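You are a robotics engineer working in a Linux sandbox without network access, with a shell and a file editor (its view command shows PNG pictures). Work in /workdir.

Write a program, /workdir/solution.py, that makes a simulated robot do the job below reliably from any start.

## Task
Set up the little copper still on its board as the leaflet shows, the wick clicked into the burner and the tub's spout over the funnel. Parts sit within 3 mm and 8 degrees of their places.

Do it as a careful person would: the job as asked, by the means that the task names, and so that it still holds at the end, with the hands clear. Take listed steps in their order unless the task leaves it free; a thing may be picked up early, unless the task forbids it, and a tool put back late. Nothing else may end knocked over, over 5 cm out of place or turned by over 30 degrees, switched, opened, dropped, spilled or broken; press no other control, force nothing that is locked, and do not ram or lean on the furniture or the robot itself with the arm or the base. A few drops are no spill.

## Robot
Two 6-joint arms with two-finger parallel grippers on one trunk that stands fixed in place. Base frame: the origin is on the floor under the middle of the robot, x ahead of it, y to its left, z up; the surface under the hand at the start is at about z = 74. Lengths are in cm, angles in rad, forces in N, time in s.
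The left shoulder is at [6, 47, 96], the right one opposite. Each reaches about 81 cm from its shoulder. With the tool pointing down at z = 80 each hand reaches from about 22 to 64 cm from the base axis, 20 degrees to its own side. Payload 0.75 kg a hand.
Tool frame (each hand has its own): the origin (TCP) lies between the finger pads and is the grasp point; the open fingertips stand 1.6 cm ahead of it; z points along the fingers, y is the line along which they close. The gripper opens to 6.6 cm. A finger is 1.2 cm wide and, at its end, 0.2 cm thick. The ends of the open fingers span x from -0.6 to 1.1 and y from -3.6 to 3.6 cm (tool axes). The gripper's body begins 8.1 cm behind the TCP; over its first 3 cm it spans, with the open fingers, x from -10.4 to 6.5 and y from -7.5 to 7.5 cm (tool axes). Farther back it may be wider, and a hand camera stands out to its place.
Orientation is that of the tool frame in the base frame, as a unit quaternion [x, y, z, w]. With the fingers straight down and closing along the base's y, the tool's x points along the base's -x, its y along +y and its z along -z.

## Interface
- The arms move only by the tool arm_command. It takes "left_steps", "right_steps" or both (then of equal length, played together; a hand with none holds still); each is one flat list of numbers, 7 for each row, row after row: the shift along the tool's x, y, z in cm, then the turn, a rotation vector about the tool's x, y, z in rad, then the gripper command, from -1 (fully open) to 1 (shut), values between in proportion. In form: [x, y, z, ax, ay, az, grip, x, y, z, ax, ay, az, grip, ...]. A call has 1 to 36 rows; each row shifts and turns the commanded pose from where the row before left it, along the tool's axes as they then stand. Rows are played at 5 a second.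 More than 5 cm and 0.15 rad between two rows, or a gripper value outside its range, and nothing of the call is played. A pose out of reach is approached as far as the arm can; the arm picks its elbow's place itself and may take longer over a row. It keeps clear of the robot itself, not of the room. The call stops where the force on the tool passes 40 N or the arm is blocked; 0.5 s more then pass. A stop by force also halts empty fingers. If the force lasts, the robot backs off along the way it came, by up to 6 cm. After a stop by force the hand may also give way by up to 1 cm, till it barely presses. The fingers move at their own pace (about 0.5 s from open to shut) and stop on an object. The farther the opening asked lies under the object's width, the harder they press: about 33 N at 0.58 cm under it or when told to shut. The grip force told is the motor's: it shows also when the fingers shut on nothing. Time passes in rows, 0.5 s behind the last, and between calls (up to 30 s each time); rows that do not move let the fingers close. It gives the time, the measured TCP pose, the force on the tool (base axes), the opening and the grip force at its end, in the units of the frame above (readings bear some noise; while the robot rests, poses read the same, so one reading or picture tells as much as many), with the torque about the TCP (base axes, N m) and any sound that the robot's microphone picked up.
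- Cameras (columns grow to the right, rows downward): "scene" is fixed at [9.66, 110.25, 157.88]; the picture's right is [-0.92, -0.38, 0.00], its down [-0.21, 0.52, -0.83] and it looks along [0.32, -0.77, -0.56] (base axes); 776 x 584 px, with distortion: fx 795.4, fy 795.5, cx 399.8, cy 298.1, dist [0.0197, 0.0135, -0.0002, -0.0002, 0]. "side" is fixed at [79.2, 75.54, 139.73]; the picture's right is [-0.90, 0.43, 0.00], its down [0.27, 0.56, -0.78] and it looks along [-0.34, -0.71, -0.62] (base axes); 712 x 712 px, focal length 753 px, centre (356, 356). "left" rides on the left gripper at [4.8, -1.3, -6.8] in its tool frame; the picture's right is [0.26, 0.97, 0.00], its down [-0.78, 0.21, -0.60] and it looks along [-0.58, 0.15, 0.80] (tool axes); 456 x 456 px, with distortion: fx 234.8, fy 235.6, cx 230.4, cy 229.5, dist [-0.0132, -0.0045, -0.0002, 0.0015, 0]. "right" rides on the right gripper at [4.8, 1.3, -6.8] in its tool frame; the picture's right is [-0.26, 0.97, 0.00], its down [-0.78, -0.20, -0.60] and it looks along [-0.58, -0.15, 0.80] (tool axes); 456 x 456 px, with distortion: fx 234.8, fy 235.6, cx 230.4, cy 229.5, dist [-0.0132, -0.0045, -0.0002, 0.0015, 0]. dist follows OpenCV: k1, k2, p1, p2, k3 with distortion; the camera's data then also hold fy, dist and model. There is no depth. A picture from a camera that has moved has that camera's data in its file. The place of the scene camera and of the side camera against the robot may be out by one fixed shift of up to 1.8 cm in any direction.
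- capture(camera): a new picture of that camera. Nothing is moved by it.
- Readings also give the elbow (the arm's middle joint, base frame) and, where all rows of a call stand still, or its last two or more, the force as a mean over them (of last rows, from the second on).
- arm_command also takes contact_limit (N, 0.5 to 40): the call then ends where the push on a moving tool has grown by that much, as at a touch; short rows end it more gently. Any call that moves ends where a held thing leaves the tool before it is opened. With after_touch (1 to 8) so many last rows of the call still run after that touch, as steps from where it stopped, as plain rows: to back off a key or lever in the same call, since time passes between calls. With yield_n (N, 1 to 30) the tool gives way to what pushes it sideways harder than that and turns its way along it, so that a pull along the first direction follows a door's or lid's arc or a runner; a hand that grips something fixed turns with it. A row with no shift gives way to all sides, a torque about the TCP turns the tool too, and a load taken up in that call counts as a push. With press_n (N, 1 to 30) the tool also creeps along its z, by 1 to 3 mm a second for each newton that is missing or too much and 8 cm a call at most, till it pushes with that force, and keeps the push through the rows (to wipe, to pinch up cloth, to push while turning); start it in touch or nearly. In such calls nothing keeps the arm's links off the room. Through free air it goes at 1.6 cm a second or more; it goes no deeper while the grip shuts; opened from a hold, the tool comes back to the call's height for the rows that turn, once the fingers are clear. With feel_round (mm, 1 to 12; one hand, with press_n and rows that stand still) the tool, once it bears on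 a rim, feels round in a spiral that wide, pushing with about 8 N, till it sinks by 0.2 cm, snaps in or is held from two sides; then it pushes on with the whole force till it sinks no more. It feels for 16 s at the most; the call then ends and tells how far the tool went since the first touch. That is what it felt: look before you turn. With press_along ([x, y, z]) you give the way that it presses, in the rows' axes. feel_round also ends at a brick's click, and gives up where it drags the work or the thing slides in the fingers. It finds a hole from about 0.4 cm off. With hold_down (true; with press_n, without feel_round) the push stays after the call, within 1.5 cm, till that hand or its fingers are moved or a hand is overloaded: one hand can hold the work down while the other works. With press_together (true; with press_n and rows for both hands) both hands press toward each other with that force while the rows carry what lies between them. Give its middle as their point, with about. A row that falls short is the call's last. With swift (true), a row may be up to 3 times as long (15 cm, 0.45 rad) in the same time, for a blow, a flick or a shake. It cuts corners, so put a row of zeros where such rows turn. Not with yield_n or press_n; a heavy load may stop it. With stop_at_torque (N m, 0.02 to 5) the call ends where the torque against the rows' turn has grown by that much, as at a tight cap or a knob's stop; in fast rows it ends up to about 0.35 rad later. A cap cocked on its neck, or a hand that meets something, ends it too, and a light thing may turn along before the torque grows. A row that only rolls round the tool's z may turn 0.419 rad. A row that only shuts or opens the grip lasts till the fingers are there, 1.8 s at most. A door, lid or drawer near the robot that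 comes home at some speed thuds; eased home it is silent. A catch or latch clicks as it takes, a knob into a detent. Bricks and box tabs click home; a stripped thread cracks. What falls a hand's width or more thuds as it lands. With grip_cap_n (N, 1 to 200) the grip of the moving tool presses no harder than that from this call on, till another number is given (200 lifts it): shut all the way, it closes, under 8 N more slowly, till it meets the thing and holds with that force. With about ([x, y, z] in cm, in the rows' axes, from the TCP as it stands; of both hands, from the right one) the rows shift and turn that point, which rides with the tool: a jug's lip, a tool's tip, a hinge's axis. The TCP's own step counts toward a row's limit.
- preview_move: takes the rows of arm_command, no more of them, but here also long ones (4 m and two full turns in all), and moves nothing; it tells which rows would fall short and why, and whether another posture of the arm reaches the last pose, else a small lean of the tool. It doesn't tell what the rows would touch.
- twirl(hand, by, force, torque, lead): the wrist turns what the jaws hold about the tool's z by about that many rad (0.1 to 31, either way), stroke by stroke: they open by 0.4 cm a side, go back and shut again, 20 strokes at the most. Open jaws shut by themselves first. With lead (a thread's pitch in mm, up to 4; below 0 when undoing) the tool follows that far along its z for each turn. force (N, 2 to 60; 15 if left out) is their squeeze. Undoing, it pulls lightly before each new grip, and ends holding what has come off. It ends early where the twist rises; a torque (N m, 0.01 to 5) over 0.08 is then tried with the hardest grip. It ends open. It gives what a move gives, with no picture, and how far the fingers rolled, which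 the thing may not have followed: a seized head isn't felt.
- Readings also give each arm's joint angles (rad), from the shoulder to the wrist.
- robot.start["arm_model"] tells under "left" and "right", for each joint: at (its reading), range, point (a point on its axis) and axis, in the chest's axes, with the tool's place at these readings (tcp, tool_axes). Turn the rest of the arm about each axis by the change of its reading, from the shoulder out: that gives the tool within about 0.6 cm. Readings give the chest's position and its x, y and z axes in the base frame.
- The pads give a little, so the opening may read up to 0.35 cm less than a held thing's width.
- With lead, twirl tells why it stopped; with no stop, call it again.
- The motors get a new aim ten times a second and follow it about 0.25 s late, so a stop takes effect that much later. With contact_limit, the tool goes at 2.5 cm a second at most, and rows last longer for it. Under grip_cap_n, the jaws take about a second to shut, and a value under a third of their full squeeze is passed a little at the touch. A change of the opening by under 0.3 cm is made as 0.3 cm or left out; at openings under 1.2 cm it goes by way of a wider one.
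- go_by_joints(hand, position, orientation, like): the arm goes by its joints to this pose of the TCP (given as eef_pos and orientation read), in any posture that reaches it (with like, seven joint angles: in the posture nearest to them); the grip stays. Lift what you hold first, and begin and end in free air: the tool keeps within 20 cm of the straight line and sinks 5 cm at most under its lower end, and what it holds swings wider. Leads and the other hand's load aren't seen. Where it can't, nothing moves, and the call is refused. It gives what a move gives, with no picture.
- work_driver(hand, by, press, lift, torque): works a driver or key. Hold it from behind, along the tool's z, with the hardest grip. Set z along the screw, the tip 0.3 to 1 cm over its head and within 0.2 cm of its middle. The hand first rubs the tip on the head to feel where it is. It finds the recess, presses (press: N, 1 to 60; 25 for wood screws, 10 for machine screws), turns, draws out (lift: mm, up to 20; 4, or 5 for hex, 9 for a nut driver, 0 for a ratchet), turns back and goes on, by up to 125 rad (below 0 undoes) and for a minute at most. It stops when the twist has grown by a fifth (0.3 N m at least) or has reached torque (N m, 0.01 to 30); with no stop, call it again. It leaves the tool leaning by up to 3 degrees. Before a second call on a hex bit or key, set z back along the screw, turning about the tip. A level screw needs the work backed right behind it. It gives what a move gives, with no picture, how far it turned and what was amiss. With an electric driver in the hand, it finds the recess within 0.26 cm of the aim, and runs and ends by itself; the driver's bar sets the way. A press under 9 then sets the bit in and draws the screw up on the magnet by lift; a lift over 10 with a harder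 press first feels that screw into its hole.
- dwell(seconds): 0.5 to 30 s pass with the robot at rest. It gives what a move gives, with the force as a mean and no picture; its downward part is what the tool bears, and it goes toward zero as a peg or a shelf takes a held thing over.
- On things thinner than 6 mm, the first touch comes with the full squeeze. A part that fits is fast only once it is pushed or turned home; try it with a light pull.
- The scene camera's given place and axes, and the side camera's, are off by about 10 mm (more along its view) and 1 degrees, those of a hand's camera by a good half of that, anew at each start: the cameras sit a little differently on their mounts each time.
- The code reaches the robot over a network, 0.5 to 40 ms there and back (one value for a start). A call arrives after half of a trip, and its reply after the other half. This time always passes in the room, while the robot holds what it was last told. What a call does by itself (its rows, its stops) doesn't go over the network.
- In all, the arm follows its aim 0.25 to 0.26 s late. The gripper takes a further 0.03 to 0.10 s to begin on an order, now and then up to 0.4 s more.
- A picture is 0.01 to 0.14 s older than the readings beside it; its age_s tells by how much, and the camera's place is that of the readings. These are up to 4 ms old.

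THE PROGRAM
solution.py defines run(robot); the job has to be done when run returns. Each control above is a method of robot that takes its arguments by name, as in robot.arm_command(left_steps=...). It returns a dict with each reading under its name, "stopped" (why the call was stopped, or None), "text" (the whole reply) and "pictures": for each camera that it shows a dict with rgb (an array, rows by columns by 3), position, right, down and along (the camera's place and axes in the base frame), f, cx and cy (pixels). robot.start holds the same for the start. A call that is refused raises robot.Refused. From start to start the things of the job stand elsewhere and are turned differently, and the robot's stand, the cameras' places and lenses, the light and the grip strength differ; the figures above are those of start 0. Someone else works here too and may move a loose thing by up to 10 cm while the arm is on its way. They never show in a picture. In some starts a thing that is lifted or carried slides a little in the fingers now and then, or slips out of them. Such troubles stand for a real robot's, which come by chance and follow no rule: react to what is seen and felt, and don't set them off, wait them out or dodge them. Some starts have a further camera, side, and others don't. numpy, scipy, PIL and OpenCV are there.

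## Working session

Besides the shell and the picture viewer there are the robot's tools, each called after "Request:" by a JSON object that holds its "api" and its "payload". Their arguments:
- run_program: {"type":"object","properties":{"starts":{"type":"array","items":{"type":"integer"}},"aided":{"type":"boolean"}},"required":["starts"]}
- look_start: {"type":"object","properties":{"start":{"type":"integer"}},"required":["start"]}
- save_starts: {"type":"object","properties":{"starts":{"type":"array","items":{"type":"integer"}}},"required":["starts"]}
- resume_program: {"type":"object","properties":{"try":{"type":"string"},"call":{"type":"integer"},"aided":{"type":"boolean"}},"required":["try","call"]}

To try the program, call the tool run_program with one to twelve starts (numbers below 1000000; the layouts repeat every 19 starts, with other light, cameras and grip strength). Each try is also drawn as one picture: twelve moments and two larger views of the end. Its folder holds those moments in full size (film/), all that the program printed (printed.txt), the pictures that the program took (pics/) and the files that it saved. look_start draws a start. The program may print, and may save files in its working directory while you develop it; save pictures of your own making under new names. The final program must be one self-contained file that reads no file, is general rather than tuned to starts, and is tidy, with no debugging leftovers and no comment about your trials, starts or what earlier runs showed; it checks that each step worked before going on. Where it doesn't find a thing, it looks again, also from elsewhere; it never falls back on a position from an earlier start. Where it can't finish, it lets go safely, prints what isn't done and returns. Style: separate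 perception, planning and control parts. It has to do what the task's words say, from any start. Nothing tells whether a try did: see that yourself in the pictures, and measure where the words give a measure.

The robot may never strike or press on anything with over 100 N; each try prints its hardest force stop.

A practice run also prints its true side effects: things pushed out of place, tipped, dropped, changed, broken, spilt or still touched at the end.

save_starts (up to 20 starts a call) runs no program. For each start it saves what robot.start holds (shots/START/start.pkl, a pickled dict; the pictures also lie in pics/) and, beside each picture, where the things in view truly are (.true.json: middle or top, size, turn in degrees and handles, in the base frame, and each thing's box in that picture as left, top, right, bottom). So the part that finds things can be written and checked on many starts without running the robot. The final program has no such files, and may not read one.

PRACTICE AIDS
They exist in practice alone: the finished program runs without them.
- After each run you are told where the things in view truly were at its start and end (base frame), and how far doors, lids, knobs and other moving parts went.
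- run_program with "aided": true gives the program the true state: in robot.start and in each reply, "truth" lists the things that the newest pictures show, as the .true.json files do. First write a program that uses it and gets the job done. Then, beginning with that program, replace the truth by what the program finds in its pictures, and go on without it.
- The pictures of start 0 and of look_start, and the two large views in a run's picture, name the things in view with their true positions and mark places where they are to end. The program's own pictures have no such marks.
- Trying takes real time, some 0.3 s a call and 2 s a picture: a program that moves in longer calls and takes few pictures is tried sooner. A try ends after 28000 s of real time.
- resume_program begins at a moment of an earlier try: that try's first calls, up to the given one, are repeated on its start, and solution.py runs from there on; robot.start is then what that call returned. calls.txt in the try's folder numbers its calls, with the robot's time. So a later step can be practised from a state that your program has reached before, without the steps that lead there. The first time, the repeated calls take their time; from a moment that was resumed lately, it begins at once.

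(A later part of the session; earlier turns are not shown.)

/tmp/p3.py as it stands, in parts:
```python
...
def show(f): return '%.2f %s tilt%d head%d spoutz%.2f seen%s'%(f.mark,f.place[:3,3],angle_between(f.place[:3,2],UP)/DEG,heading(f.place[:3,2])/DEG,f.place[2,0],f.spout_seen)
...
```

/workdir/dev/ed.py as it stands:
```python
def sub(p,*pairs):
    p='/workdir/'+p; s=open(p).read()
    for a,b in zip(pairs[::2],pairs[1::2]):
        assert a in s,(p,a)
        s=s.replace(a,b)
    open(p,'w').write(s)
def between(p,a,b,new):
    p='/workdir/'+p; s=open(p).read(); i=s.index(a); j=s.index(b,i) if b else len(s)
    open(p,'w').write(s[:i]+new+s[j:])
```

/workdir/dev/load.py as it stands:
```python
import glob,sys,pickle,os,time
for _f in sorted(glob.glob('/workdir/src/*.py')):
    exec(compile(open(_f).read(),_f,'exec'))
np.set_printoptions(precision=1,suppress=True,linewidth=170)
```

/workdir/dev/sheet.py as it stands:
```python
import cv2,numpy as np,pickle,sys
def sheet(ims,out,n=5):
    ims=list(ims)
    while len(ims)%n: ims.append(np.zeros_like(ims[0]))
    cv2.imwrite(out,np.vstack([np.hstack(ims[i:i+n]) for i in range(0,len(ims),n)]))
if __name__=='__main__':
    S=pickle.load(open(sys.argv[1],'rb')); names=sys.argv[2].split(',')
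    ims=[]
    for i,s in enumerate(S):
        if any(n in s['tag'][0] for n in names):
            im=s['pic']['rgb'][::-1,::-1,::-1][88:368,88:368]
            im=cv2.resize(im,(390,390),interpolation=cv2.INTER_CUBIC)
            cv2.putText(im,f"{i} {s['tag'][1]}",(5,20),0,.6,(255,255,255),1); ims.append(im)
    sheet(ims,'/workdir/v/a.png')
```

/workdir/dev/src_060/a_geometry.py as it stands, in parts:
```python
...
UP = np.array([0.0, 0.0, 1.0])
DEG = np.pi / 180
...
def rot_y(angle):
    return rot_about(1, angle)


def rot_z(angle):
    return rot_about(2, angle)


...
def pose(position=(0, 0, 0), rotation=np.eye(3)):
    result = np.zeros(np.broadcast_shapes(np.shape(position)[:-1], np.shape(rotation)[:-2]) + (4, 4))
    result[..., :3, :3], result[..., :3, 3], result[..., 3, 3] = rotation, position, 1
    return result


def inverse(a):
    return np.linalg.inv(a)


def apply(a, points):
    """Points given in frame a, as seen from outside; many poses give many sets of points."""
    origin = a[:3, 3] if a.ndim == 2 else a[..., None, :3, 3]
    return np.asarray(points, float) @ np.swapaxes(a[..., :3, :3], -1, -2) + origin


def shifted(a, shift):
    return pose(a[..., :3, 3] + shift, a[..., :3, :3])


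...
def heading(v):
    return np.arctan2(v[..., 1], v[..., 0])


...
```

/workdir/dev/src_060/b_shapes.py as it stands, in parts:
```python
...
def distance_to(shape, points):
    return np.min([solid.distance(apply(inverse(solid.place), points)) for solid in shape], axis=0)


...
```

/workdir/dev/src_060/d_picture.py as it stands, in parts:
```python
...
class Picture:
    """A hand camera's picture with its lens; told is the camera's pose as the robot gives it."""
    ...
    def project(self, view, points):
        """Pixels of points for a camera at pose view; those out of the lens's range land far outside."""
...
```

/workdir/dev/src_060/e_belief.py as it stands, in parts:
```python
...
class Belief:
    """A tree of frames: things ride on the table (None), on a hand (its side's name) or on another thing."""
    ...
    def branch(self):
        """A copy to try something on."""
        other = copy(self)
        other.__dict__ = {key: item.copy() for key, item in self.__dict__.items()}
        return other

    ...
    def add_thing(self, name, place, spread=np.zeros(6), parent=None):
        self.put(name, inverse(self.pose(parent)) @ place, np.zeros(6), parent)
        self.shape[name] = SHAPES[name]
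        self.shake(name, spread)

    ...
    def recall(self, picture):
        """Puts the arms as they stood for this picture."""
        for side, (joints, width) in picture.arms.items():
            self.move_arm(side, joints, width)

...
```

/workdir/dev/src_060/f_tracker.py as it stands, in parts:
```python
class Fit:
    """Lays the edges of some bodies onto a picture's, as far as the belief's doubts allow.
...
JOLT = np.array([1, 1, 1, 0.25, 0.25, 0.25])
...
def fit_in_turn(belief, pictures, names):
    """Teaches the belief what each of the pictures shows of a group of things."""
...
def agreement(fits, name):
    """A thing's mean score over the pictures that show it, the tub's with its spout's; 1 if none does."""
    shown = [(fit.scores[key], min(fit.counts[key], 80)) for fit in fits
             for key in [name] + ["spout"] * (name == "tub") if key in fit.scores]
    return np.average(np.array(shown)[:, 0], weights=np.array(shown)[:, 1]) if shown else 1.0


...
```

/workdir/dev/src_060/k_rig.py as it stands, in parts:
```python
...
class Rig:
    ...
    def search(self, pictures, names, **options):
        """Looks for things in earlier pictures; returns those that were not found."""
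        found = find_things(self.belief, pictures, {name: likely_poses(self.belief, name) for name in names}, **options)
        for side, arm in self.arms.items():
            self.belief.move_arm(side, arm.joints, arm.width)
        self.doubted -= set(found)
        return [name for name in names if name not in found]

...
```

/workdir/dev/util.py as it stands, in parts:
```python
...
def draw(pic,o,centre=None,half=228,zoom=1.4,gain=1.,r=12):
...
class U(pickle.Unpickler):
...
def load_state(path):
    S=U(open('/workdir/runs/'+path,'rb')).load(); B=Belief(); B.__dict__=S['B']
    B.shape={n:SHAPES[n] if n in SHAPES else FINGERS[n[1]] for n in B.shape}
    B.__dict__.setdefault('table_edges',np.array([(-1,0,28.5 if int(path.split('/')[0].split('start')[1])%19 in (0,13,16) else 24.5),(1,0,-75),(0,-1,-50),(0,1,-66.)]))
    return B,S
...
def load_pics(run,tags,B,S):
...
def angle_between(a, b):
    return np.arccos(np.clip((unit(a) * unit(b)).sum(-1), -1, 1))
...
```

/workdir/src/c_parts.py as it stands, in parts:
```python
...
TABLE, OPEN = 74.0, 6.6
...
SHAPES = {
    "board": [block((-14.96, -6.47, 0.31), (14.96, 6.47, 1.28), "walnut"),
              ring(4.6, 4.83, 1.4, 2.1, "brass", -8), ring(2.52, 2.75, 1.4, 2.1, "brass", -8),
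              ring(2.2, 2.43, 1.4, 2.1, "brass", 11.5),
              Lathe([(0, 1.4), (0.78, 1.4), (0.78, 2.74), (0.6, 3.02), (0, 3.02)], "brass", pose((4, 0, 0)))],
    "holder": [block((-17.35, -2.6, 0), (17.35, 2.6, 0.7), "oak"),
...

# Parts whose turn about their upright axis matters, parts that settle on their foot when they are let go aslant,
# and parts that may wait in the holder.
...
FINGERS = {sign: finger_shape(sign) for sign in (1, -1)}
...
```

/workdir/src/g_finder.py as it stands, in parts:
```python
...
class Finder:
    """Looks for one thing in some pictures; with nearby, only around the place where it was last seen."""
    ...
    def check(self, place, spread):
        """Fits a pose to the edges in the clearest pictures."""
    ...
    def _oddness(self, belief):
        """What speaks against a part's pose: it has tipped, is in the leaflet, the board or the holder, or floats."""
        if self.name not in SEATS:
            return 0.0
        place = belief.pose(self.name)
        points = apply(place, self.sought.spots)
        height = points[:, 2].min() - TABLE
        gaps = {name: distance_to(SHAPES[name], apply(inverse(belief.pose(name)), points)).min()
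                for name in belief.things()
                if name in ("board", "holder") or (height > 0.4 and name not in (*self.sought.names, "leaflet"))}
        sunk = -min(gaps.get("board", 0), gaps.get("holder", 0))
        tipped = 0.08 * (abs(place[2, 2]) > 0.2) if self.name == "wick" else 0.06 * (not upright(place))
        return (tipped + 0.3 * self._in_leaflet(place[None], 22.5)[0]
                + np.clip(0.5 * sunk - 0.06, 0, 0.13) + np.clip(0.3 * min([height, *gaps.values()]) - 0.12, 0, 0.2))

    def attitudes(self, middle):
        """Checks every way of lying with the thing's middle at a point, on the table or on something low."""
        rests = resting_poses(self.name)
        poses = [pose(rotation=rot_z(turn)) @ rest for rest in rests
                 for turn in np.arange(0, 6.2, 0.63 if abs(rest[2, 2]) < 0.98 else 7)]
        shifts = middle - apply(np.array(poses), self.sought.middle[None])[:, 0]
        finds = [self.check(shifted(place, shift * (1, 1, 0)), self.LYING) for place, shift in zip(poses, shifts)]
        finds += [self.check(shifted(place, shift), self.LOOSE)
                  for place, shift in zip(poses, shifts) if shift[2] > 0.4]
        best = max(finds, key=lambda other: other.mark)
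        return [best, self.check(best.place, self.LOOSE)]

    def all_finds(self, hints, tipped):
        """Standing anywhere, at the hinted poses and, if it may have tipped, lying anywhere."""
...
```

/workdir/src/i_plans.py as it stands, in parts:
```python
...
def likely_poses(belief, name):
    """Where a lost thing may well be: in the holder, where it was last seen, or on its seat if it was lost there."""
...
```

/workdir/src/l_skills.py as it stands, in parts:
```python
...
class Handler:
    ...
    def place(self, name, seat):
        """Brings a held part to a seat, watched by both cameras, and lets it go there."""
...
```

```bash
cd /workdir; md5sum solution.py
ls runs | grep -E "start(8|27|103|122|236|255|312|331|407|445|464|483)$" | tr '\n' ' '; ls runs/076_start464/pics | sed -n 9,45p | grep png | tr '\n' ' '; echo; ls runs/076_start483/pics | sed -n 9,45p | grep png | tr '\n' ' '; cat dev/wk11.py; cat src/d_picture.py
```

```text
c3f0d3a2a50dc808ae967711e499b9ac  solution.py
016_start27 019_start8 020_start8 022_start8 023_start8 024_start8 036_start122 036_start8 040_start8 044_start236 051_start312 051_start331 052_start312 052_start331 054_start331 056_start407 063_start445 075_start464 076_start464 076_start483 006_left.png 008_left.png 010_left.png 013_left.png 015_left.png 019_right.png 021_right.png 024_right.png 026_right.png 028_right.png 032_left.png 036_left.png 040_left.png 043_left.png 046_left.png 048_left.png 050_left.png 052_left.png 
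006_left.png 008_left.png 010_left.png 013_left.png 015_left.png 019_right.png 022_right.png 024_right.png 026_right.png 029_right.png 033_left.png 036_left.png 040_left.png 043_left.png 047_left.png 049_left.png 051_left.png 056_left.png exec(open('/workdir/dev/util.py').read())
import glob
for r in ('051_start331','051_start335','051_start324','050_start305'):
    st=sorted(glob.glob('/workdir/runs/'+r+'/state_2?.pkl')) or glob.glob('/workdir/runs/'+r.replace('051','052')+'/state_*.pkl')
    B,S=load_state(st[0].split('runs/')[1]); pics=load_pics(r,survey_tags(r),B,S); B.forget('wick')
    fs=sorted(Finder(B,pics,'wick').all_finds([],False),key=lambda x:-x.mark)[:3]
    print(r,[(round(x.mark,2),apply(x.place,np.array([0,0,1.3])).round(1).tolist(),int(angle_between(x.place[:3,2],UP)/DEG),int(heading(x.place[:3,2])/DEG)) for x in fs])

# =====================================================================================
# Perception: pictures, and where a model's edges lie in them
# =====================================================================================

EDGE_COLOURS = np.array([[0.33, 0.33, 0.33], [0.75, -0.75, 0.0], [0.3, 0.3, -0.6]], np.float32)


class Picture:
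    """A hand camera's picture with its lens; told is the camera's pose as the robot gives it."""

    def __init__(self, side, data):
        self.side = side
        self.arms = {}
        self.rgb = np.asarray(data["rgb"])
        self.size = np.array(self.rgb.shape[1::-1])
        self.focal = np.array([data["f"], data.get("fy", data["f"])])
        self.centre = np.array([data["cx"], data["cy"]])
        self.dist = np.array(data.get("dist", np.zeros(5)), float)
        u, _, v = np.linalg.svd(np.c_[data["right"], data["down"], data["along"]])
        self.told = pose(data["position"], u @ v)
        self.contrast = cv2.GaussianBlur(self.rgb.astype(np.float32) @ EDGE_COLOURS.T, (0, 0), 0.5)

    def project(self, view, points):
        """Pixels of points for a camera at pose view; those out of the lens's range land far outside."""
        local = (np.asarray(points) - view[:3, 3]) @ view[:3, :3]
        x, y = np.moveaxis(local[..., :2] / np.maximum(local[..., 2:], 1e-3), -1, 0)
        r2 = x * x + y * y
        k1, k2, p1, p2, k3 = self.dist
        gain = 1 + r2 * (k1 + r2 * (k2 + r2 * k3))
        bent = np.stack([x * gain + 2 * p1 * x * y + p2 * (r2 + 2 * x * x),
                         y * gain + 2 * p2 * x * y + p1 * (r2 + 2 * y * y)], -1)
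        return np.where(((r2 < 3) & (local[..., 2] > 0.5))[..., None], bent * self.focal + self.centre, -1e4)

    def rays(self, view, pixels):
        matrix = np.array([[self.focal[0], 0, self.centre[0]], [0, self.focal[1], self.centre[1]], [0, 0, 1]])
        flat = cv2.undistortPoints(np.asarray(pixels, float).reshape(-1, 1, 2), matrix, self.dist).reshape(-1, 2)
        return unit(np.c_[flat, np.ones(len(flat))]) @ view[:3, :3].T

    def holds(self, pixels, border=3):
        return ((pixels > border) & (pixels < self.size - 1 - border)).all(-1)

    def edge_strength(self, pixels, normals, offsets):
        """The colour's slope across each edge point, at these offsets along its normal."""
        spots = pixels[:, None] + offsets[:, None] * normals[:, None]
        along = normals[:, None, ::-1] * [1, -1]
        slope = 0
        for side in (-1.3, 0, 1.3):
            for sign in (-1, 1):
                at = (spots + side * along + sign * 0.6 * normals[:, None]).astype(np.float32)
                slope = slope + sign * cv2.remap(self.contrast, at, None, cv2.INTER_CUBIC,
                                                 borderMode=cv2.BORDER_REPLICATE)
        return np.linalg.norm(slope, axis=-1) / 3.6

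    @cached_property
    def tints(self):
        """At half size: each pixel's redness, blueness and brightness, as logarithms against the table's."""
        logs = np.log(cv2.resize(self.rgb.astype(np.float32), None, fx=0.5, fy=0.5, interpolation=cv2.INTER_AREA) + 12)
        tints = logs @ np.array([[1, 0, 1 / 3], [-1, -1, 1 / 3], [0, 1, 1 / 3]], np.float32)
        green = -cv2.blur(tints[..., :2], (5, 5)).max(-1)
        return tints - np.median(tints[green >= np.percentile(green, 85)], axis=0)

    @cached_property
    def paints(self):
        """At half size: the log-likelihood of each paint at each pixel."""
        result = {}
        for paint, clusters in PAINTS.items():
            density = sum((1 + (((self.tints - row[:3]) / row[3:]) ** 2).sum(-1) / 8) ** -5.5 / np.prod(row[3:])
                          for row in np.array(clusters, np.float32))
            result[paint] = np.log(density / len(clusters) + 0.02)
        return result

    @cached_property
    def table_top(self):
        """At half size: the convex hull of the table's colour."""
        green = cv2.erode((self.paints["table"] > 5).astype(np.uint8), np.ones((5, 5)))
        return cv2.fillConvexPoly(green, cv2.convexHull(cv2.findNonZero(green)), 1) > 0 if green.any() else green > 0

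    @cached_property
    def edge_maps(self):
        """For eight directions of the normal: how clearly an edge runs through each pixel, from 0 to 1."""
        slopes = np.stack([cv2.Sobel(self.contrast, -1, *order) for order in ((1, 0), (0, 1))], -1) / 8
        normals = rot_z(np.arange(8) * np.pi / 8)[:, :2, 0].T.astype(np.float32)
        across = np.sqrt(((slopes @ normals) ** 2).sum(2))
        clear = np.maximum(across - np.roll(across, 4, axis=-1), 0)
        return clear / (clear + 5)

    def edge_nearness(self, pixels, normals, radius):
        """For sets of edge points: how clear an edge with the same normal lies within about radius pixels."""
        size = 2 * int(radius) + 1
        maps = cv2.GaussianBlur(cv2.dilate(self.edge_maps, np.ones((size, size))), (0, 0), 0.3 + radius / 2)
        x, y = np.moveaxis(np.clip(pixels + 0.5, 0, self.size - 1).astype(int), -1, 0)
        return np.where(self.holds(pixels, 0), maps[y, x, np.round(heading(normals) * 8 / np.pi).astype(int) % 8], 0.3)


class Outline:
    """The visible edge points of the wanted bodies; each body is a list of solids with a pose.

    moves tells how each point's pixel follows seven numbers for each wanted body: its shift, its turn,
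    and by how many pixels it looks fatter than it is. rates is the part of that along the point's normal.
    """

    def __init__(self, picture, view, bodies, wanted, step=4.0):
        self.picture = picture
        eye, focal = view[:3, 3], picture.focal[0]
        solids = [(solid, place @ solid.place) for shape, place in bodies.values() for solid in shape]
        found = []
        for index, name in enumerate(wanted):
            shape, body_place = bodies[name]
            for number, solid in enumerate(shape):
                place = body_place @ solid.place
                offset = apply(place, solid.middle) - eye
                distance = np.linalg.norm(offset)
                if offset @ view[:3, 2] < 0.55 * distance - solid.reach:
                    continue
                edges = solid.edges(apply(inverse(place), eye), step * distance / focal)
                for points, tangents, outward, contour in edges:
                    found.append(np.c_[apply(place, points), tangents @ place[:3, :3].T, outward @ place[:3, :3].T,
                                       contour, np.full((len(points), 2), (index, number))])
        table = np.vstack(found + [np.zeros((0, 12))])
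        table = table[picture.holds(picture.project(view, table[:, :3]))]
        sight = table[:, :3] + 0.03 * table[:, 6:9] - eye
        table = table[cast(solids, eye, unit(sight))[0] > np.linalg.norm(sight, axis=1) - 0.12]
        points = table[:, :3]
        pixels = picture.project(view, points)
        slopes = np.stack([picture.project(view, points + 0.01 * axis) - pixels for axis in np.eye(3)], -1) / 0.01
        normals = unit(np.einsum("nij,nj->ni", slopes, table[:, 3:6]))[:, ::-1] * [1, -1]
        normals *= np.where(np.einsum("ni,nij,nj->n", normals, slopes, table[:, 6:9]) < 0, -1, 1)[:, None]
        contour = table[:, 9] > 0
        keep = ~self._crowded(pixels, normals, contour, step)
        self.pixels, self.normals, self.contour = pixels[keep], normals[keep], contour[keep]
        self.body, self.solid = table[keep, 10].astype(int), table[keep, 11].astype(int)
        levers = points[keep] - np.array([bodies[name][1][:3, 3] for name in wanted])[self.body]
        slopes = np.concatenate([slopes[keep], np.cross(levers[:, None], slopes[keep]),
                                 (self.normals * self.contour[:, None])[..., None]], -1)
        owner = self.body[:, None] == np.arange(len(wanted))
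        self.moves = (slopes[:, :, None] * owner[:, None, :, None]).reshape(len(slopes), 2, 7 * len(wanted))
        self.rates = np.einsum("ni,nik->nk", self.normals, self.moves)

    @staticmethod
    def _crowded(pixels, normals, contour, step):
        """Creases that run so close beside another edge that the picture blurs the two into one."""
        crowded = np.zeros(len(pixels), bool)
        if len(pixels):
            a, b = cKDTree(pixels).query_pairs(step, output_type="ndarray").T
            gap = np.abs(((pixels[a] - pixels[b]) * normals[a]).sum(1))
            close = (np.abs((normals[a] * normals[b]).sum(1)) > 0.9) & (gap > 0.5) & (gap < 2.5)
            crowded[a[close]] = crowded[b[close]] = True
        return crowded & ~contour

    def candidates(self, reach, count=4):
        """For each point: the offsets of the strongest picture edges along its normal, and their worth."""
        if not len(self.pixels):
            return np.zeros((0, count)), np.zeros((0, count))
        offsets = np.arange(-reach - 0.5, reach + 0.6, 0.5)
        strength = self.picture.edge_strength(self.pixels, self.normals, offsets)
        left, middle, right = strength[:, :-2], strength[:, 1:-1], strength[:, 2:]
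        peak = np.where((middle > left) & (middle >= right), middle, 0)
        where = offsets[1:-1] + 0.25 * (left - right) / np.minimum(left + right - 2 * middle, -1e-6) * (peak > 0)
        best = np.argsort(-peak, axis=1)[:, :count]
        peak, where = np.take_along_axis(peak, best, 1), np.take_along_axis(where, best, 1)
        worth = peak ** 2 / (peak ** 2 + 4.0 ** 2) * np.sqrt(peak / (peak[:, :1] + 1e-6))
        return where, worth * np.where(self.contour, 1.0, 0.6)[:, None]


def soft_match(where, worth, moved, blur):
    """Each point's likely edge offset, and its weight, once the points have moved by so many pixels."""
    likely = worth * np.exp(-0.5 * ((where - moved[:, None]) / blur) ** 2)
    total = likely.sum(1)
    return (likely * where).sum(1) / (total + 1e-9), total / (total + 0.25)
```

```bash
cd /workdir && cat > dev/wk12.py <<'E'
exec(open('/workdir/dev/util.py').read())
import glob
CASES={'076_start464':['032_left','036_left','040_left','043_left'],'076_start483':['033_left','036_left','040_left','043_left']}
rows=[]
for r,tags in CASES.items():
    B,S=load_state(r+'/state_24.pkl'); pics=load_pics(r,tags,B,S)
    F=Finder(B,pics,'wick',True)
    fs=sorted(F.all_finds(likely_poses(B,'wick'),True),key=lambda x:-x.mark)
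    print(r,'holder',B.pose('holder')[:3,3])
    for x in fs[:8]: print('  ',round(x.mark,2),apply(x.place,np.array([0,0,1.3])).round(1).tolist(),int(angle_between(x.place[:3,2],UP)/DEG),int(heading(x.place[:3,2])/DEG),'odd %.2f'%F._oddness(x.belief))
    T=pose((31.6,19.6,75.9),rot_z(134*DEG)@rot_y(-60*DEG))@pose((0,0,-1.3))
    t=F.check(T,F.LOOSE); t=F.check(t.place,F.LOOSE); x=t
    print(' T',round(x.mark,2),apply(x.place,np.array([0,0,1.3])).round(1).tolist(),int(angle_between(x.place[:3,2],UP)/DEG),int(heading(x.place[:3,2])/DEG),'odd %.2f'%F._oddness(x.belief))
    for f in (fs[0],t):
        row=[]
        for p in pics:
            b=f.belief.branch(); b.recall(p); fit=Fit(b,p,['wick']); print('   ',fit.scores,fit.counts,end='')
            c=p.project(b.pose((p.side,'camera')),apply(f.place,np.array([0,0,1.3])))
            row.append(draw(p,fit.outline,c,half=40,zoom=4,gain=1.4,r=20))
        print(); rows.append(np.hstack(row))
cv2.imwrite('/workdir/v/a.png',np.vstack(rows))
E
time python dev/wk12.py
```

```text
076_start464 holder [33.48  2.92 74.  ]
   0.68 [31.8, 19.1, 75.2] 63 -53 odd 0.19
   0.66 [31.5, 19.1, 75.7] 135 -43 odd 0.08
   0.65 [32.0, 18.7, 75.0] 90 138 odd 0.11
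   0.64 [31.8, 18.9, 75.6] 113 143 odd 0.14
   0.59 [31.6, 19.1, 75.3] 0 145 odd 0.18
   0.55 [31.6, 19.1, 75.3] 0 151 odd 0.18
 T 0.77 [31.9, 19.3, 75.7] 62 -33 odd 0.08
    {'wick': np.float64(0.7718270623220693)} {'wick': np.int64(38)}    {'wick': np.float64(0.9883421699791242)} {'wick': np.int64(34)}    {'wick': np.float64(0.9103163498388013)} {'wick': np.int64(35)}    {'wick': np.float64(1.065793946965975)} {'wick': np.int64(30)}
    {'wick': np.float64(0.9180665207944402)} {'wick': np.int64(46)}    {'wick': np.float64(0.7916661592902721)} {'wick': np.int64(40)}    {'wick': np.float64(0.8771302811350128)} {'wick': np.int64(44)}    {'wick': np.float64(0.9028955478252775)} {'wick': np.int64(34)}
076_start483 holder [33.44  2.83 74.  ]
   0.68 [31.5, 19.0, 75.0] 63 134 odd 0.18
   0.54 [31.3, 19.2, 75.2] 165 -30 odd 0.19
   0.52 [31.4, 19.2, 75.3] 0 -33 odd 0.19
   0.52 [31.3, 19.3, 75.3] 0 -32 odd 0.18
   0.51 [31.6, 18.9, 75.1] 55 135 odd 0.19
   0.5 [31.6, 19.2, 74.9] 136 107 odd 0.19
 T 0.89 [31.7, 19.1, 75.9] 60 -45 odd 0.08
    {'wick': np.float64(0.8411377443158365)} {'wick': np.int64(35)}    {'wick': np.float64(0.9109986237759458)} {'wick': np.int64(38)}    {'wick': np.float64(0.9145594177279655)} {'wick': np.int64(34)}    {'wick': np.float64(0.8713704877235834)} {'wick': np.int64(32)}
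    {'wick': np.float64(0.9159237969960363)} {'wick': np.int64(46)}    {'wick': np.float64(0.9756254215653393)} {'wick': np.int64(48)}    {'wick': np.float64(0.881482886685305)} {'wick': np.int64(47)}    {'wick': np.float64(0.955363707106663)} {'wick': np.int64(38)}
real	0m17.658s
user	0m22.003s
sys	0m0.197s
```

View /workdir/v/a.png

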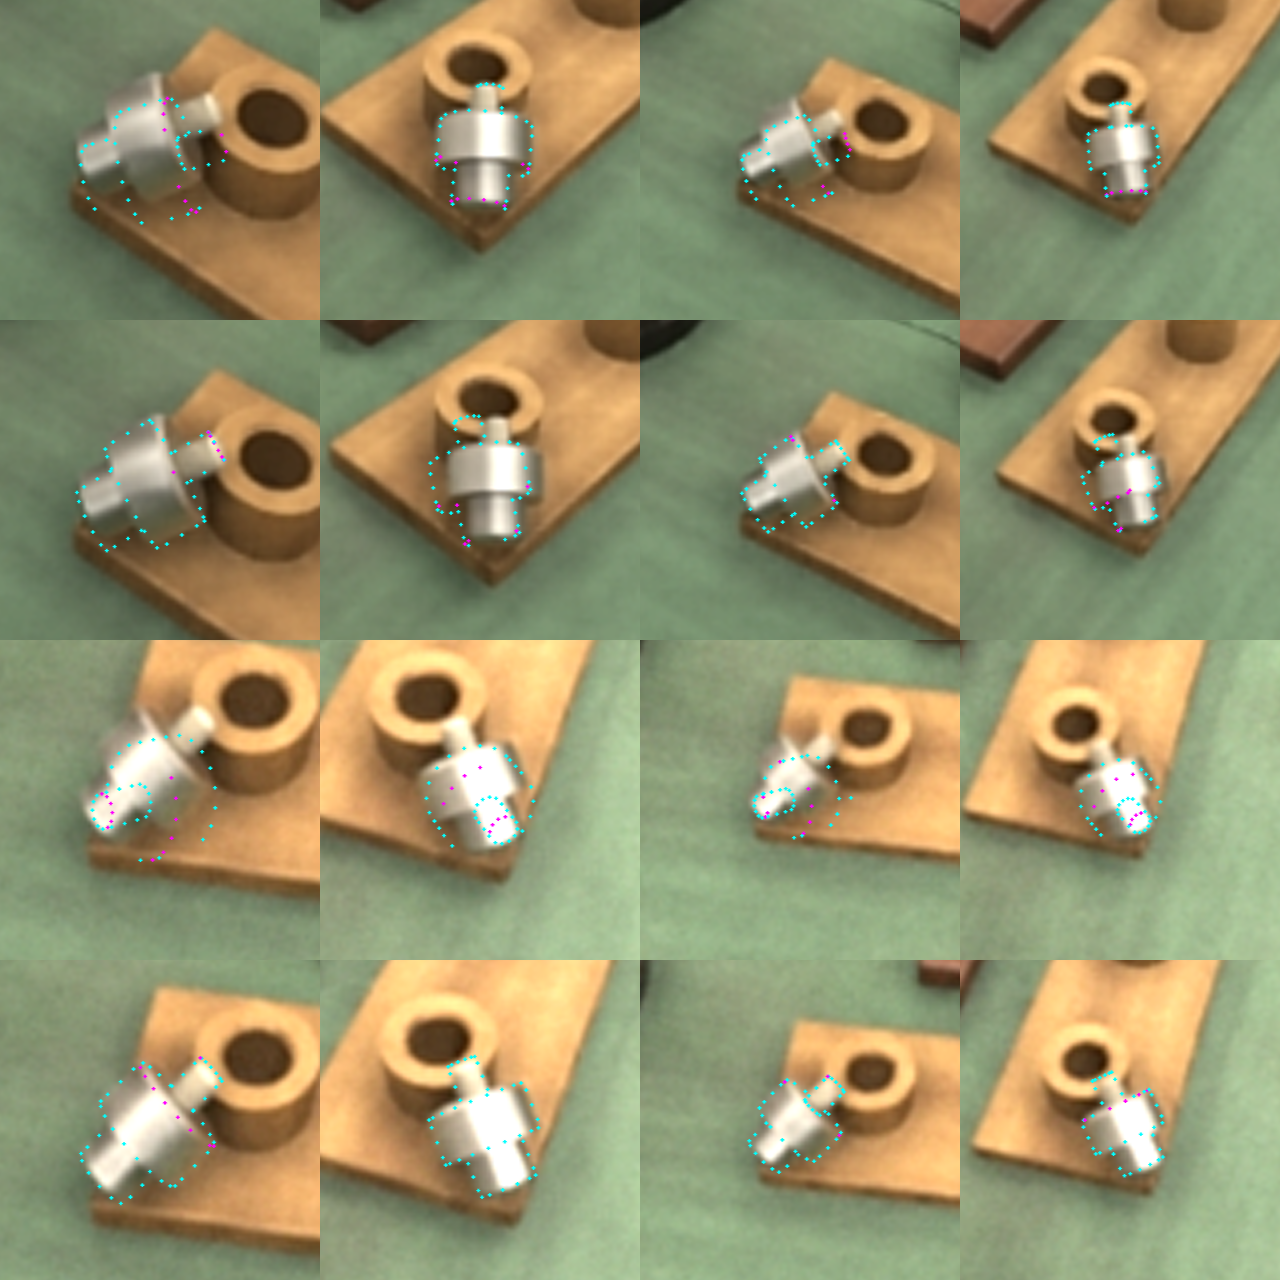

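```bash
cd /workdir && cp -r src dev/src_075 && grep -n '"board"' src/c_parts.py | head -3 && sed -n 158,175p src/c_parts.py && python - <<'E'
exec(open('dev/ed.py').read())
sub('src/g_finder.py','''        finds = [self.check(shifted(place, shift * (1, 1, 0)), self.LYING) for place, shift in zip(poses, shifts)]
''','''        finds = [self.check(shifted(place, np.r_[shift[:2], floor]), self.LYING)
                 for floor in self._floors(middle) for place, shift in zip(poses, shifts)]
''','''    def attitudes(self, middle):
''','''    def _floors(self, point):
        """The heights at which a thing may rest here: the table's, and that of a plate which it lies over."""
        ground = np.array([(*point[:2], TABLE + 0.3)])
        return [0.0] + [height for name, height in PLATES.items() if name in self.belief.shape
                        and distance_to(SHAPES[name], apply(inverse(self.belief.pose(name)), ground))[0] < 0.6]

    def attitudes(self, middle):
''','''if name in ("board", "holder") or (height''','''if name in PLATES or (height''')
sub('src/c_parts.py','''# Parts whose turn about''','''# How thick the flat things are on which a part may come to lie.
PLATES = {"board": 1.4, "holder": 0.7}

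# Parts whose turn about''')
sub('dev/wk13.py',",('051_start335',None,2)","")
E
cat dev/load.py; (python dev/wk13.py 0 > /tmp/a0.txt 2>&1 & python dev/wk13.py 1 > /tmp/a1.txt 2>&1; wait); cat /tmp/a0.txt /tmp/a1.txt; ls -d runs/*/looks | wc -l; ls runs/06[3-9]*/looks runs/07*/looks 2>/dev/null | wc -l
```

```text
26:    "board": [block((-14.96, -6.47, 0.31), (14.96, 6.47, 1.28), "walnut"),
145:    "burner": Seat("board", pose((-8, 0, 1.4)), 0.6),
147:    "trivet": Seat("board", pose((-8, 0, 1.4)), 0.6),
}

# Parts whose turn about their upright axis matters, parts that settle on their foot when they are let go aslant,
# and parts that may wait in the holder.
KEYED = ("tub", "pipe")
ROCKS_UPRIGHT = ("burner", "trivet", "boiler", "sieve", "helmet", "flask", "tub", "coil")
IN_HOLDER = {"pipe": pose((3.05, 0, 0.95)), "thermometer": pose((-8.95, 0, 1.3))}
THERMOMETER_POST = Seat("holder", IN_HOLDER["thermometer"], 1.64)

# The pipe can also wait askew, its short leg in the holder's tall post and its long leg on the table.
PIPE_ASKEW = [Seat("holder", pose((-2.95, 0, 5.1), rot_z(turn * DEG) @ rot_y(4.6 * DEG)) @ pose((6, 0, -4.12)), 1.19)
              for turn in (*range(30, 160, 15), *range(-30, -160, -15))]

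# =====================================================================================
# The robot: its hands' shapes and its arms' linkage
# =====================================================================================

SIDES = ("left", "right")
import glob,sys,pickle,os,time
for _f in sorted(glob.glob('/workdir/src/*.py')):
    exec(compile(open(_f).read(),_f,'exec'))
np.set_printoptions(precision=1,suppress=True,linewidth=170)
076_start464 4 | 0.81 [31.8, 19.3, 75.7] t63 h-33 ; 0.77 [31.9, 19.3, 75.7] t62 h-34 ; 0.68 [31.8, 19.1, 75.2] t63 h-53 15s
076_start464 2 | 0.84 [31.8, 19.3, 75.7] t63 h-35 ; 0.79 [31.7, 19.2, 76.0] t26 h-170 ; 0.67 [31.9, 19.3, 75.6] t62 h-33 12s
075_start464 2 | 0.75 [31.6, 19.2, 75.7] t90 h139 ; 0.61 [31.5, 19.2, 75.6] t103 h144 ; 0.60 [32.1, 19.5, 75.2] t60 h-49 8s
052_start331 2 | 0.92 [31.6, 19.1, 75.6] t59 h-49 ; 0.92 [31.6, 19.2, 75.6] t59 h-50 ; 0.84 [31.6, 19.2, 75.5] t61 h-48 11s
067_start455 2 | 0.79 [31.1, 44.4, 75.0] t89 h7 ; 0.75 [31.5, 44.1, 74.9] t89 h-170 ; 0.63 [31.5, 44.2, 75.0] t85 h11 5s
067_start453 2 | 0.97 [68.3, 31.7, 75.0] t90 h-24 ; 0.92 [68.3, 31.7, 75.3] t92 h-24 ; 0.87 [68.5, 31.8, 75.0] t91 h15 5s
076_start483 4 | 0.91 [31.6, 19.2, 75.8] t62 h-44 ; 0.77 [31.8, 19.2, 75.6] t62 h-41 ; 0.54 [31.3, 19.2, 75.2] t165 h-30 16s
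076_start483 2 | 0.84 [31.8, 19.2, 75.7] t63 h-42 ; 0.70 [31.8, 19.2, 75.6] t59 h-40 ; 0.47 [31.6, 19.2, 74.9] t136 h108 9s
075_start464 4 | 0.76 [31.7, 19.4, 75.7] t89 h-78 ; 0.67 [32.1, 19.5, 75.2] t60 h-48 ; 0.64 [31.8, 19.1, 75.7] t118 h-39 15s
052_start312 2 | 1.01 [31.8, 19.1, 75.8] t62 h-47 ; 0.90 [31.9, 18.9, 76.1] t59 h-47 ; 0.66 [31.6, 19.0, 75.6] t153 h-112 12s
067_start449 2 | 1.01 [26.7, 1.0, 75.0] t90 h119 ; 1.01 [26.8, 0.9, 75.0] t90 h119 ; 0.96 [26.8, 0.9, 75.1] t91 h118 5s
158
1124
```

```bash
cd /workdir; md5sum solution.py; diff -r src dev/src_075 | head -40; sed -n 24,30p src/c_parts.py; cat > dev/wk14.py <<'E'
import os
os.environ['OMP_NUM_THREADS']='1'; os.environ['OPENBLAS_NUM_THREADS']='1'
exec(open('/workdir/dev/wk13.py').read().split("if __name__")[0])
B,S,tags=case('075_start464','076_start464'); print(tags); pics=load_pics('075_start464',tags,B,S)
rows=[]
for k in (2,4):
    F=Finder(B,pics[:k],'wick',True)
    T=pose((31.7,19.2,75.8),rot_z(134*DEG)@rot_y(-61*DEG))@pose((0,0,-1.3))
    for sp in (F.LYING,F.LOOSE):
        t=F.check(T,sp); print(k,show(t),F._oddness(t.belief))
row=[]
for p in pics:
    b=t.belief.branch(); b.recall(p); fit=Fit(b,p,['wick']); print('   ',fit.scores,fit.counts)
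    c=p.project(b.pose((p.side,'camera')),apply(t.place,np.array([0,0,1.3])))
    row.append(draw(p,fit.outline,c,half=40,zoom=4,gain=1.4,r=20))
cv2.imwrite('/workdir/v/a.png',np.hstack(row))
E
python dev/wk14.py
```

```text
c3f0d3a2a50dc808ae967711e499b9ac  solution.py
diff -r src/c_parts.py dev/src_075/c_parts.py
160,162d159
< # How thick the flat things are on which a part may come to lie.
< PLATES = {"board": 1.4, "holder": 0.7}
< 
diff -r src/g_finder.py dev/src_075/g_finder.py
213c213
<                 if name in PLATES or (height > 0.4 and name not in (*self.sought.names, "leaflet"))}
---
>                 if name in ("board", "holder") or (height > 0.4 and name not in (*self.sought.names, "leaflet"))}
219,224d218
<     def _floors(self, point):
<         """The heights at which a thing may rest here: the table's, and that of a plate which it lies over."""
<         ground = np.array([(*point[:2], TABLE + 0.3)])
<         return [0.0] + [height for name, height in PLATES.items() if name in self.belief.shape
<                         and distance_to(SHAPES[name], apply(inverse(self.belief.pose(name)), ground))[0] < 0.6]
< 
231,232c225
<         finds = [self.check(shifted(place, np.r_[shift[:2], floor]), self.LYING)
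<                  for floor in self._floors(middle) for place, shift in zip(poses, shifts)]
---
>         finds = [self.check(shifted(place, shift * (1, 1, 0)), self.LYING) for place, shift in zip(poses, shifts)]

SHAPES = {
    "board": [block((-14.96, -6.47, 0.31), (14.96, 6.47, 1.28), "walnut"),
              ring(4.6, 4.83, 1.4, 2.1, "brass", -8), ring(2.52, 2.75, 1.4, 2.1, "brass", -8),
              ring(2.2, 2.43, 1.4, 2.1, "brass", 11.5),
              Lathe([(0, 1.4), (0.78, 1.4), (0.78, 2.74), (0.6, 3.02), (0, 3.02)], "brass", pose((4, 0, 0)))],
    "holder": [block((-17.35, -2.6, 0), (17.35, 2.6, 0.7), "oak"),
['032_left', '035_left', '038_left', '040_left']
2 0.82 [31.8, 19.3, 75.8] t60 h-39 0.08
2 0.77 [31.9, 19.3, 75.8] t66 h-37 0.08
4 0.85 [31.8, 19.3, 75.8] t60 h-39 0.08
4 0.77 [31.9, 19.3, 75.7] t65 h-37 0.09138182890201028
    {'wick': np.float64(0.8590616271139653)} {'wick': np.int64(43)}
    {'wick': np.float64(0.8746212527679793)} {'wick': np.int64(43)}
    {'wick': np.float64(0.9154905373244553)} {'wick': np.int64(37)}
    {'wick': np.float64(0.8163708443844383)} {'wick': np.int64(38)}
```

View /workdir/v/a.png

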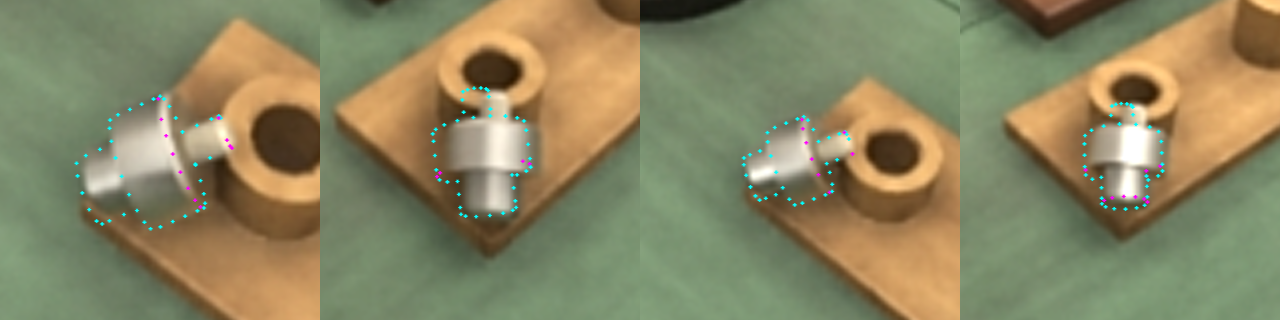

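```bash
cd /workdir && python - <<'E'
exec(open('dev/ed.py').read())
sub('src/g_finder.py','''    def attitudes(self, middle):
        """Checks every way of lying with the thing's middle at a point, on the table or on something low."""
''','''    def attitudes(self, middle, again=True):
        """Checks every way of lying with the thing's middle at a point, on the table or on something low.

        If the best fit is a poor one and has its middle elsewhere, they are all checked once more from there.
        """
''','''        return [best, self.check(best.place, self.LOOSE)]
''','''        better = apply(best.place, self.sought.middle)
        again &= 0.6 < best.mark < 0.9 and np.linalg.norm(better - middle) > 0.2 * self.sought.extent
        return [best, self.check(best.place, self.LOOSE)] + (self.attitudes(better, False) if again else [])
''')
E
cat > dev/wk15.py <<'E'
# the wick as believed against the wick end for end, in logged looks
import os
os.environ['OMP_NUM_THREADS']='1'; os.environ['OPENBLAS_NUM_THREADS']='1'
exec(open('/workdir/dev/util.py').read())
import glob,re
cv2.setNumThreads(1)
REV=pose((0,0,2.6),rot_y(np.pi))
for r in sys.argv[1:]:
    print(r)
    for l in open(f'/workdir/runs/{r}/log.txt'):
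        m=re.search(r'L(\d+) (\w+) wick=(\d+) (\w+)',l)
        if not m or not os.path.exists(f'/workdir/runs/{r}/looks/%03d.pkl'%int(m[1])): continue
        D,P,w,val,par,T=U(open(f'/workdir/runs/{r}/looks/%03d.pkl'%int(m[1]),'rb')).load()
        B=Belief(); B.__dict__=D; B.shape={n:SHAPES[n] if n in SHAPES else FINGERS[n[1]] for n in B.shape}; B.value=val
        pics=[]
        for side,arms,d in P:
            d['rgb']=cv2.imdecode(d['rgb'],1); p=Picture(side,d); p.arms=arms; pics.append(p)
        out=[]
        for flip in (pose(),REV):
            t=B.branch(); t.add_thing('wick',B.pose('wick')@flip,0.15*JOLT,B.parent['wick'])
            f=fit_in_turn(t,pics[::-1],['wick']); out.append(agreement(f,'wick'))
        print(' L%s %s %s %.2f %.2f%s;'%(m[1],m[2],str(B.parent['wick'])[:2],*out,' <<' if out[1]>out[0] else ''),end='')
    print()
E
(python dev/wk13.py 0 > /tmp/a0.txt 2>&1 & python dev/wk13.py 1 > /tmp/a1.txt 2>&1; wait); cat /tmp/a0.txt /tmp/a1.txt; (python dev/wk15.py 076_start464 076_start483 052_start331 > /tmp/a0.txt 2>&1 & python dev/wk15.py 067_start455 067_start449 067_start453 052_start312 > /tmp/a1.txt 2>&1; wait); cat /tmp/a0.txt /tmp/a1.txt
```

```text
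076_start464 4 | 0.85 [31.7, 19.3, 76.0] t61 h-42 ; 0.84 [31.7, 19.3, 75.9] t63 h-42 ; 0.81 [31.8, 19.3, 75.7] t63 h-33 34s
076_start464 2 | 0.87 [31.7, 19.4, 75.8] t58 h-49 ; 0.84 [31.8, 19.3, 75.7] t63 h-35 ; 0.79 [31.7, 19.2, 76.0] t26 h-170 23s
075_start464 2 | 0.90 [31.6, 19.3, 75.7] t62 h-44 ; 0.75 [31.6, 19.2, 75.7] t90 h139 ; 0.71 [31.8, 19.4, 75.8] t68 h-37 19s
052_start331 2 | 0.92 [31.6, 19.1, 75.6] t59 h-49 ; 0.92 [31.6, 19.2, 75.6] t59 h-50 ; 0.84 [31.6, 19.2, 75.5] t61 h-48 10s
067_start455 2 | 0.79 [31.1, 44.4, 75.0] t89 h7 ; 0.77 [31.0, 44.4, 75.0] t89 h7 ; 0.75 [31.5, 44.1, 74.9] t89 h-170 8s
067_start453 2 | 0.97 [68.3, 31.7, 75.0] t90 h-24 ; 0.92 [68.3, 31.7, 75.3] t92 h-24 ; 0.87 [68.5, 31.8, 75.0] t91 h15 5s
076_start483 4 | 0.91 [31.6, 19.2, 75.8] t62 h-44 ; 0.77 [31.8, 19.2, 75.6] t62 h-41 ; 0.54 [31.3, 19.2, 75.2] t165 h-30 15s
076_start483 2 | 0.84 [31.8, 19.2, 75.7] t63 h-42 ; 0.84 [31.8, 19.3, 75.7] t63 h-42 ; 0.83 [31.6, 19.1, 75.9] t55 h-41 19s
075_start464 4 | 0.88 [31.7, 19.2, 76.1] t58 h-48 ; 0.77 [31.8, 19.3, 75.9] t68 h-38 ; 0.76 [31.7, 19.4, 75.7] t89 h-78 37s
052_start312 2 | 1.01 [31.8, 19.1, 75.8] t62 h-47 ; 0.90 [31.9, 18.9, 76.1] t59 h-47 ; 0.66 [31.6, 19.0, 75.6] t153 h-112 11s
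067_start449 2 | 1.01 [26.7, 1.0, 75.0] t90 h119 ; 1.01 [26.8, 0.9, 75.0] t90 h119 ; 0.96 [26.8, 0.9, 75.1] t91 h118 4s
076_start464
 L16 l No 0.95 0.93; L17 l No 0.90 1.00 <<; L18 l No 0.82 0.97 <<; L19 l No 0.81 0.95 <<; L20 l No 0.80 0.93 <<; L21 l le 0.82 0.89 <<; L22 l le 0.80 0.89 <<; L23 l le 0.82 0.78; L24 l le 0.80 0.80 <<; L25 l le 0.83 0.79; L26 l le 0.84 0.87 <<; L27 l le 0.84 0.84; L28 l le 0.83 0.84 <<; L29 l No 0.77 0.83 <<; L30 l No 0.83 0.89 <<; L31 l No 0.87 0.98 <<; L32 l No 0.88 1.02 <<; L33 l No 0.81 0.94 <<; L34 l No 0.74 0.97 <<; L35 l No 0.72 0.90 <<; L36 l le 0.81 0.99 <<; L38 rl le 0.83 0.85 <<; L39 rl le 0.81 0.97 <<; L40 rl le 0.85 0.97 <<; L41 rl le 0.84 0.96 <<; L42 rl le 0.81 0.96 <<; L43 rl le 0.86 0.98 <<; L44 rl bu 0.94 1.05 <<; L45 rl bu 0.91 1.07 <<; L46 l bu 0.82 1.05 <<; L47 l bu 0.81 1.08 <<; L48 l bu 0.81 1.07 <<; L49 l bu 0.70 1.01 <<; L50 l bu 0.75 1.05 <<; L51 l bu 0.61 0.60; L52 l bu 0.49 0.50 <<; L53 l bu 0.49 0.56 <<; L54 l bu 0.50 0.56 <<; L55 l bu 0.49 0.55 <<;
076_start483
 L16 l No 0.93 0.87; L17 l No 0.93 0.90; L18 l No 0.91 0.93 <<; L19 l No 0.85 0.92 <<; L20 l No 0.90 0.90 <<; L21 l le 0.82 0.92 <<; L22 l le 0.83 0.94 <<; L23 l le 0.86 0.93 <<; L24 l le 0.84 0.93 <<; L25 l No 0.95 0.93; L26 l No 0.92 0.86; L27 l No 0.92 0.82; L28 l No 0.85 0.74; L29 l No 0.84 0.82; L30 l le 0.95 0.74; L32 rl le 1.00 0.82; L33 rl le 0.99 0.85; L34 rl le 0.99 0.86; L35 rl le 1.00 0.85; L36 rl le 0.99 0.85; L37 rl bu 0.99 0.94; L38 rl bu 0.97 0.87; L39 l bu 1.01 0.89; L40 l bu 1.00 0.85; L41 l bu 1.04 0.96; L42 l bu 0.95 0.84;
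052_start331

067_start455
 L15 l No 0.88 0.72; L16 l No 0.85 0.59; L17 l No 0.76 0.55; L18 l No 0.80 0.57; L19 l No 0.83 0.60; L20 l le 0.85 0.48; L21 l le 0.87 0.62; L22 l le 0.91 0.60; L23 l le 0.85 0.58; L24 l le 0.86 0.59; L25 l le 0.80 0.65; L26 l le 0.78 0.61; L27 l No 0.85 0.69; L28 l No 0.73 0.67; L29 l No 0.83 0.85 <<; L30 l No 0.73 0.79 <<; L31 l No 0.68 0.71 <<; L32 l No 0.73 0.82 <<; L33 l No 0.67 0.71 <<; L34 l No 0.82 0.86 <<; L35 l No 0.81 0.74; L36 l No 0.74 0.81 <<; L37 l No 0.73 0.72; L38 l No 0.73 0.60; L39 l No 0.70 0.59; L40 l No 0.70 0.79 <<; L41 l No 0.73 0.77 <<; L42 l No 0.68 0.60; L43 l No 0.79 0.82 <<; L44 l No 0.67 0.68 <<; L45 l No 0.73 0.66; L46 l No 0.67 0.57; L47 l No 0.75 0.85 <<; L48 l No 0.74 0.75 <<; L49 l No 0.73 0.63; L50 l No 0.70 0.52; L51 l No 0.69 0.72 <<; L52 l No 0.75 0.66; L53 l No 0.82 0.69; L54 l No 0.84 0.76; L55 l No 0.87 0.67; L56 l le 0.82 0.57; L57 l le 0.83 0.61; L58 l le 0.85 0.55; L59 l le 0.86 0.63; L60 l le 0.82 0.58; L61 l le 0.84 0.68; L62 l le 0.80 0.66; L63 l No 0.87 0.79; L64 l No 0.80 0.61; L65 l No 0.93 0.87; L66 l No 0.88 0.83; L67 l No 0.90 0.73; L68 l No 0.87 0.72; L69 l No 0.83 0.68; L70 l le 0.96 0.75; L72 rl le 0.89 0.74; L73 rl le 0.89 0.74; L74 rl le 0.90 0.74; L75 rl le 0.88 0.75; L76 rl le 0.87 0.69; L77 rl le 0.96 0.71; L78 rl bu 0.93 0.76; L79 rl bu 0.98 0.85; L80 l bu 1.01 0.84; L81 l bu 1.04 0.94; L82 l bu 0.98 0.86; L83 l bu 0.96 0.75;
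067_start449
 L37 l No 1.06 0.90; L38 l No 0.96 0.78; L39 l No 0.93 0.83; L40 l No 0.96 0.81; L41 l No 0.94 0.80; L42 l No 0.97 0.81; L43 l le 0.98 0.88; L44 l le 0.96 0.83; L45 l le 0.94 0.80; L46 l le 0.87 0.72; L47 l le 0.88 0.76; L48 l le 0.92 0.80; L49 l le 0.92 0.82; L50 l No 0.92 0.77; L51 l No 0.90 0.80; L52 l No 1.02 0.93; L53 l No 0.94 0.86; L54 l No 0.91 0.80; L55 l No 0.93 0.81; L56 l No 0.86 0.74; L57 l No 0.91 0.79; L58 l No 0.90 0.79; L59 l le 0.93 0.93; L61 rl le 1.00 0.82; L62 rl le 0.96 0.91; L63 rl le 0.95 0.86; L64 rl le 0.99 0.84; L65 rl le 0.98 0.84; L66 rl le 1.01 0.89; L67 rl le 1.00 0.92; L68 rl le 1.03 0.89; L69 rl le 0.96 0.88; L70 rl le 0.96 0.79; L71 rl bu 1.06 0.95; L72 rl bu 0.94 0.86; L73 r bu 1.04 0.99; L74 r bu 1.02 0.95; L75 r bu 0.98 0.83; L76 r bu 0.97 0.90;
067_start453
 L24 l No 1.00 0.80; L25 l No 1.00 0.81; L26 l No 1.03 0.87; L27 l No 1.03 0.79; L28 l No 1.01 0.78; L29 l No 1.06 0.80; L30 l No 1.02 0.78; L31 l le 1.08 0.78; L32 l le 1.07 0.80; L33 l le 1.03 0.80; L34 l le 1.05 0.81; L35 l le 1.02 0.82; L36 l le 1.01 0.82; L37 l le 1.03 0.82; L38 l No 1.06 0.79; L39 l No 1.05 0.83; L40 l No 1.02 0.99; L41 l No 0.94 0.87; L42 l No 0.97 0.95; L43 l No 0.89 0.80; L44 l No 0.91 0.81; L45 l le 0.90 0.83; L47 rl le 0.99 0.85; L48 rl le 0.93 0.85; L49 rl le 0.92 0.75; L50 rl le 0.97 0.88; L51 rl le 0.96 0.81; L52 rl le 0.97 0.81; L53 rl le 0.90 0.82; L54 rl le 0.99 0.86; L55 rl le 0.94 0.88; L56 rl bu 1.06 0.93; L57 rl bu 0.98 0.92; L58 l bu 0.98 0.95; L59 l bu 0.95 0.83; L60 l bu 0.96 0.86; L61 l bu 0.98 0.88;
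052_start312
```

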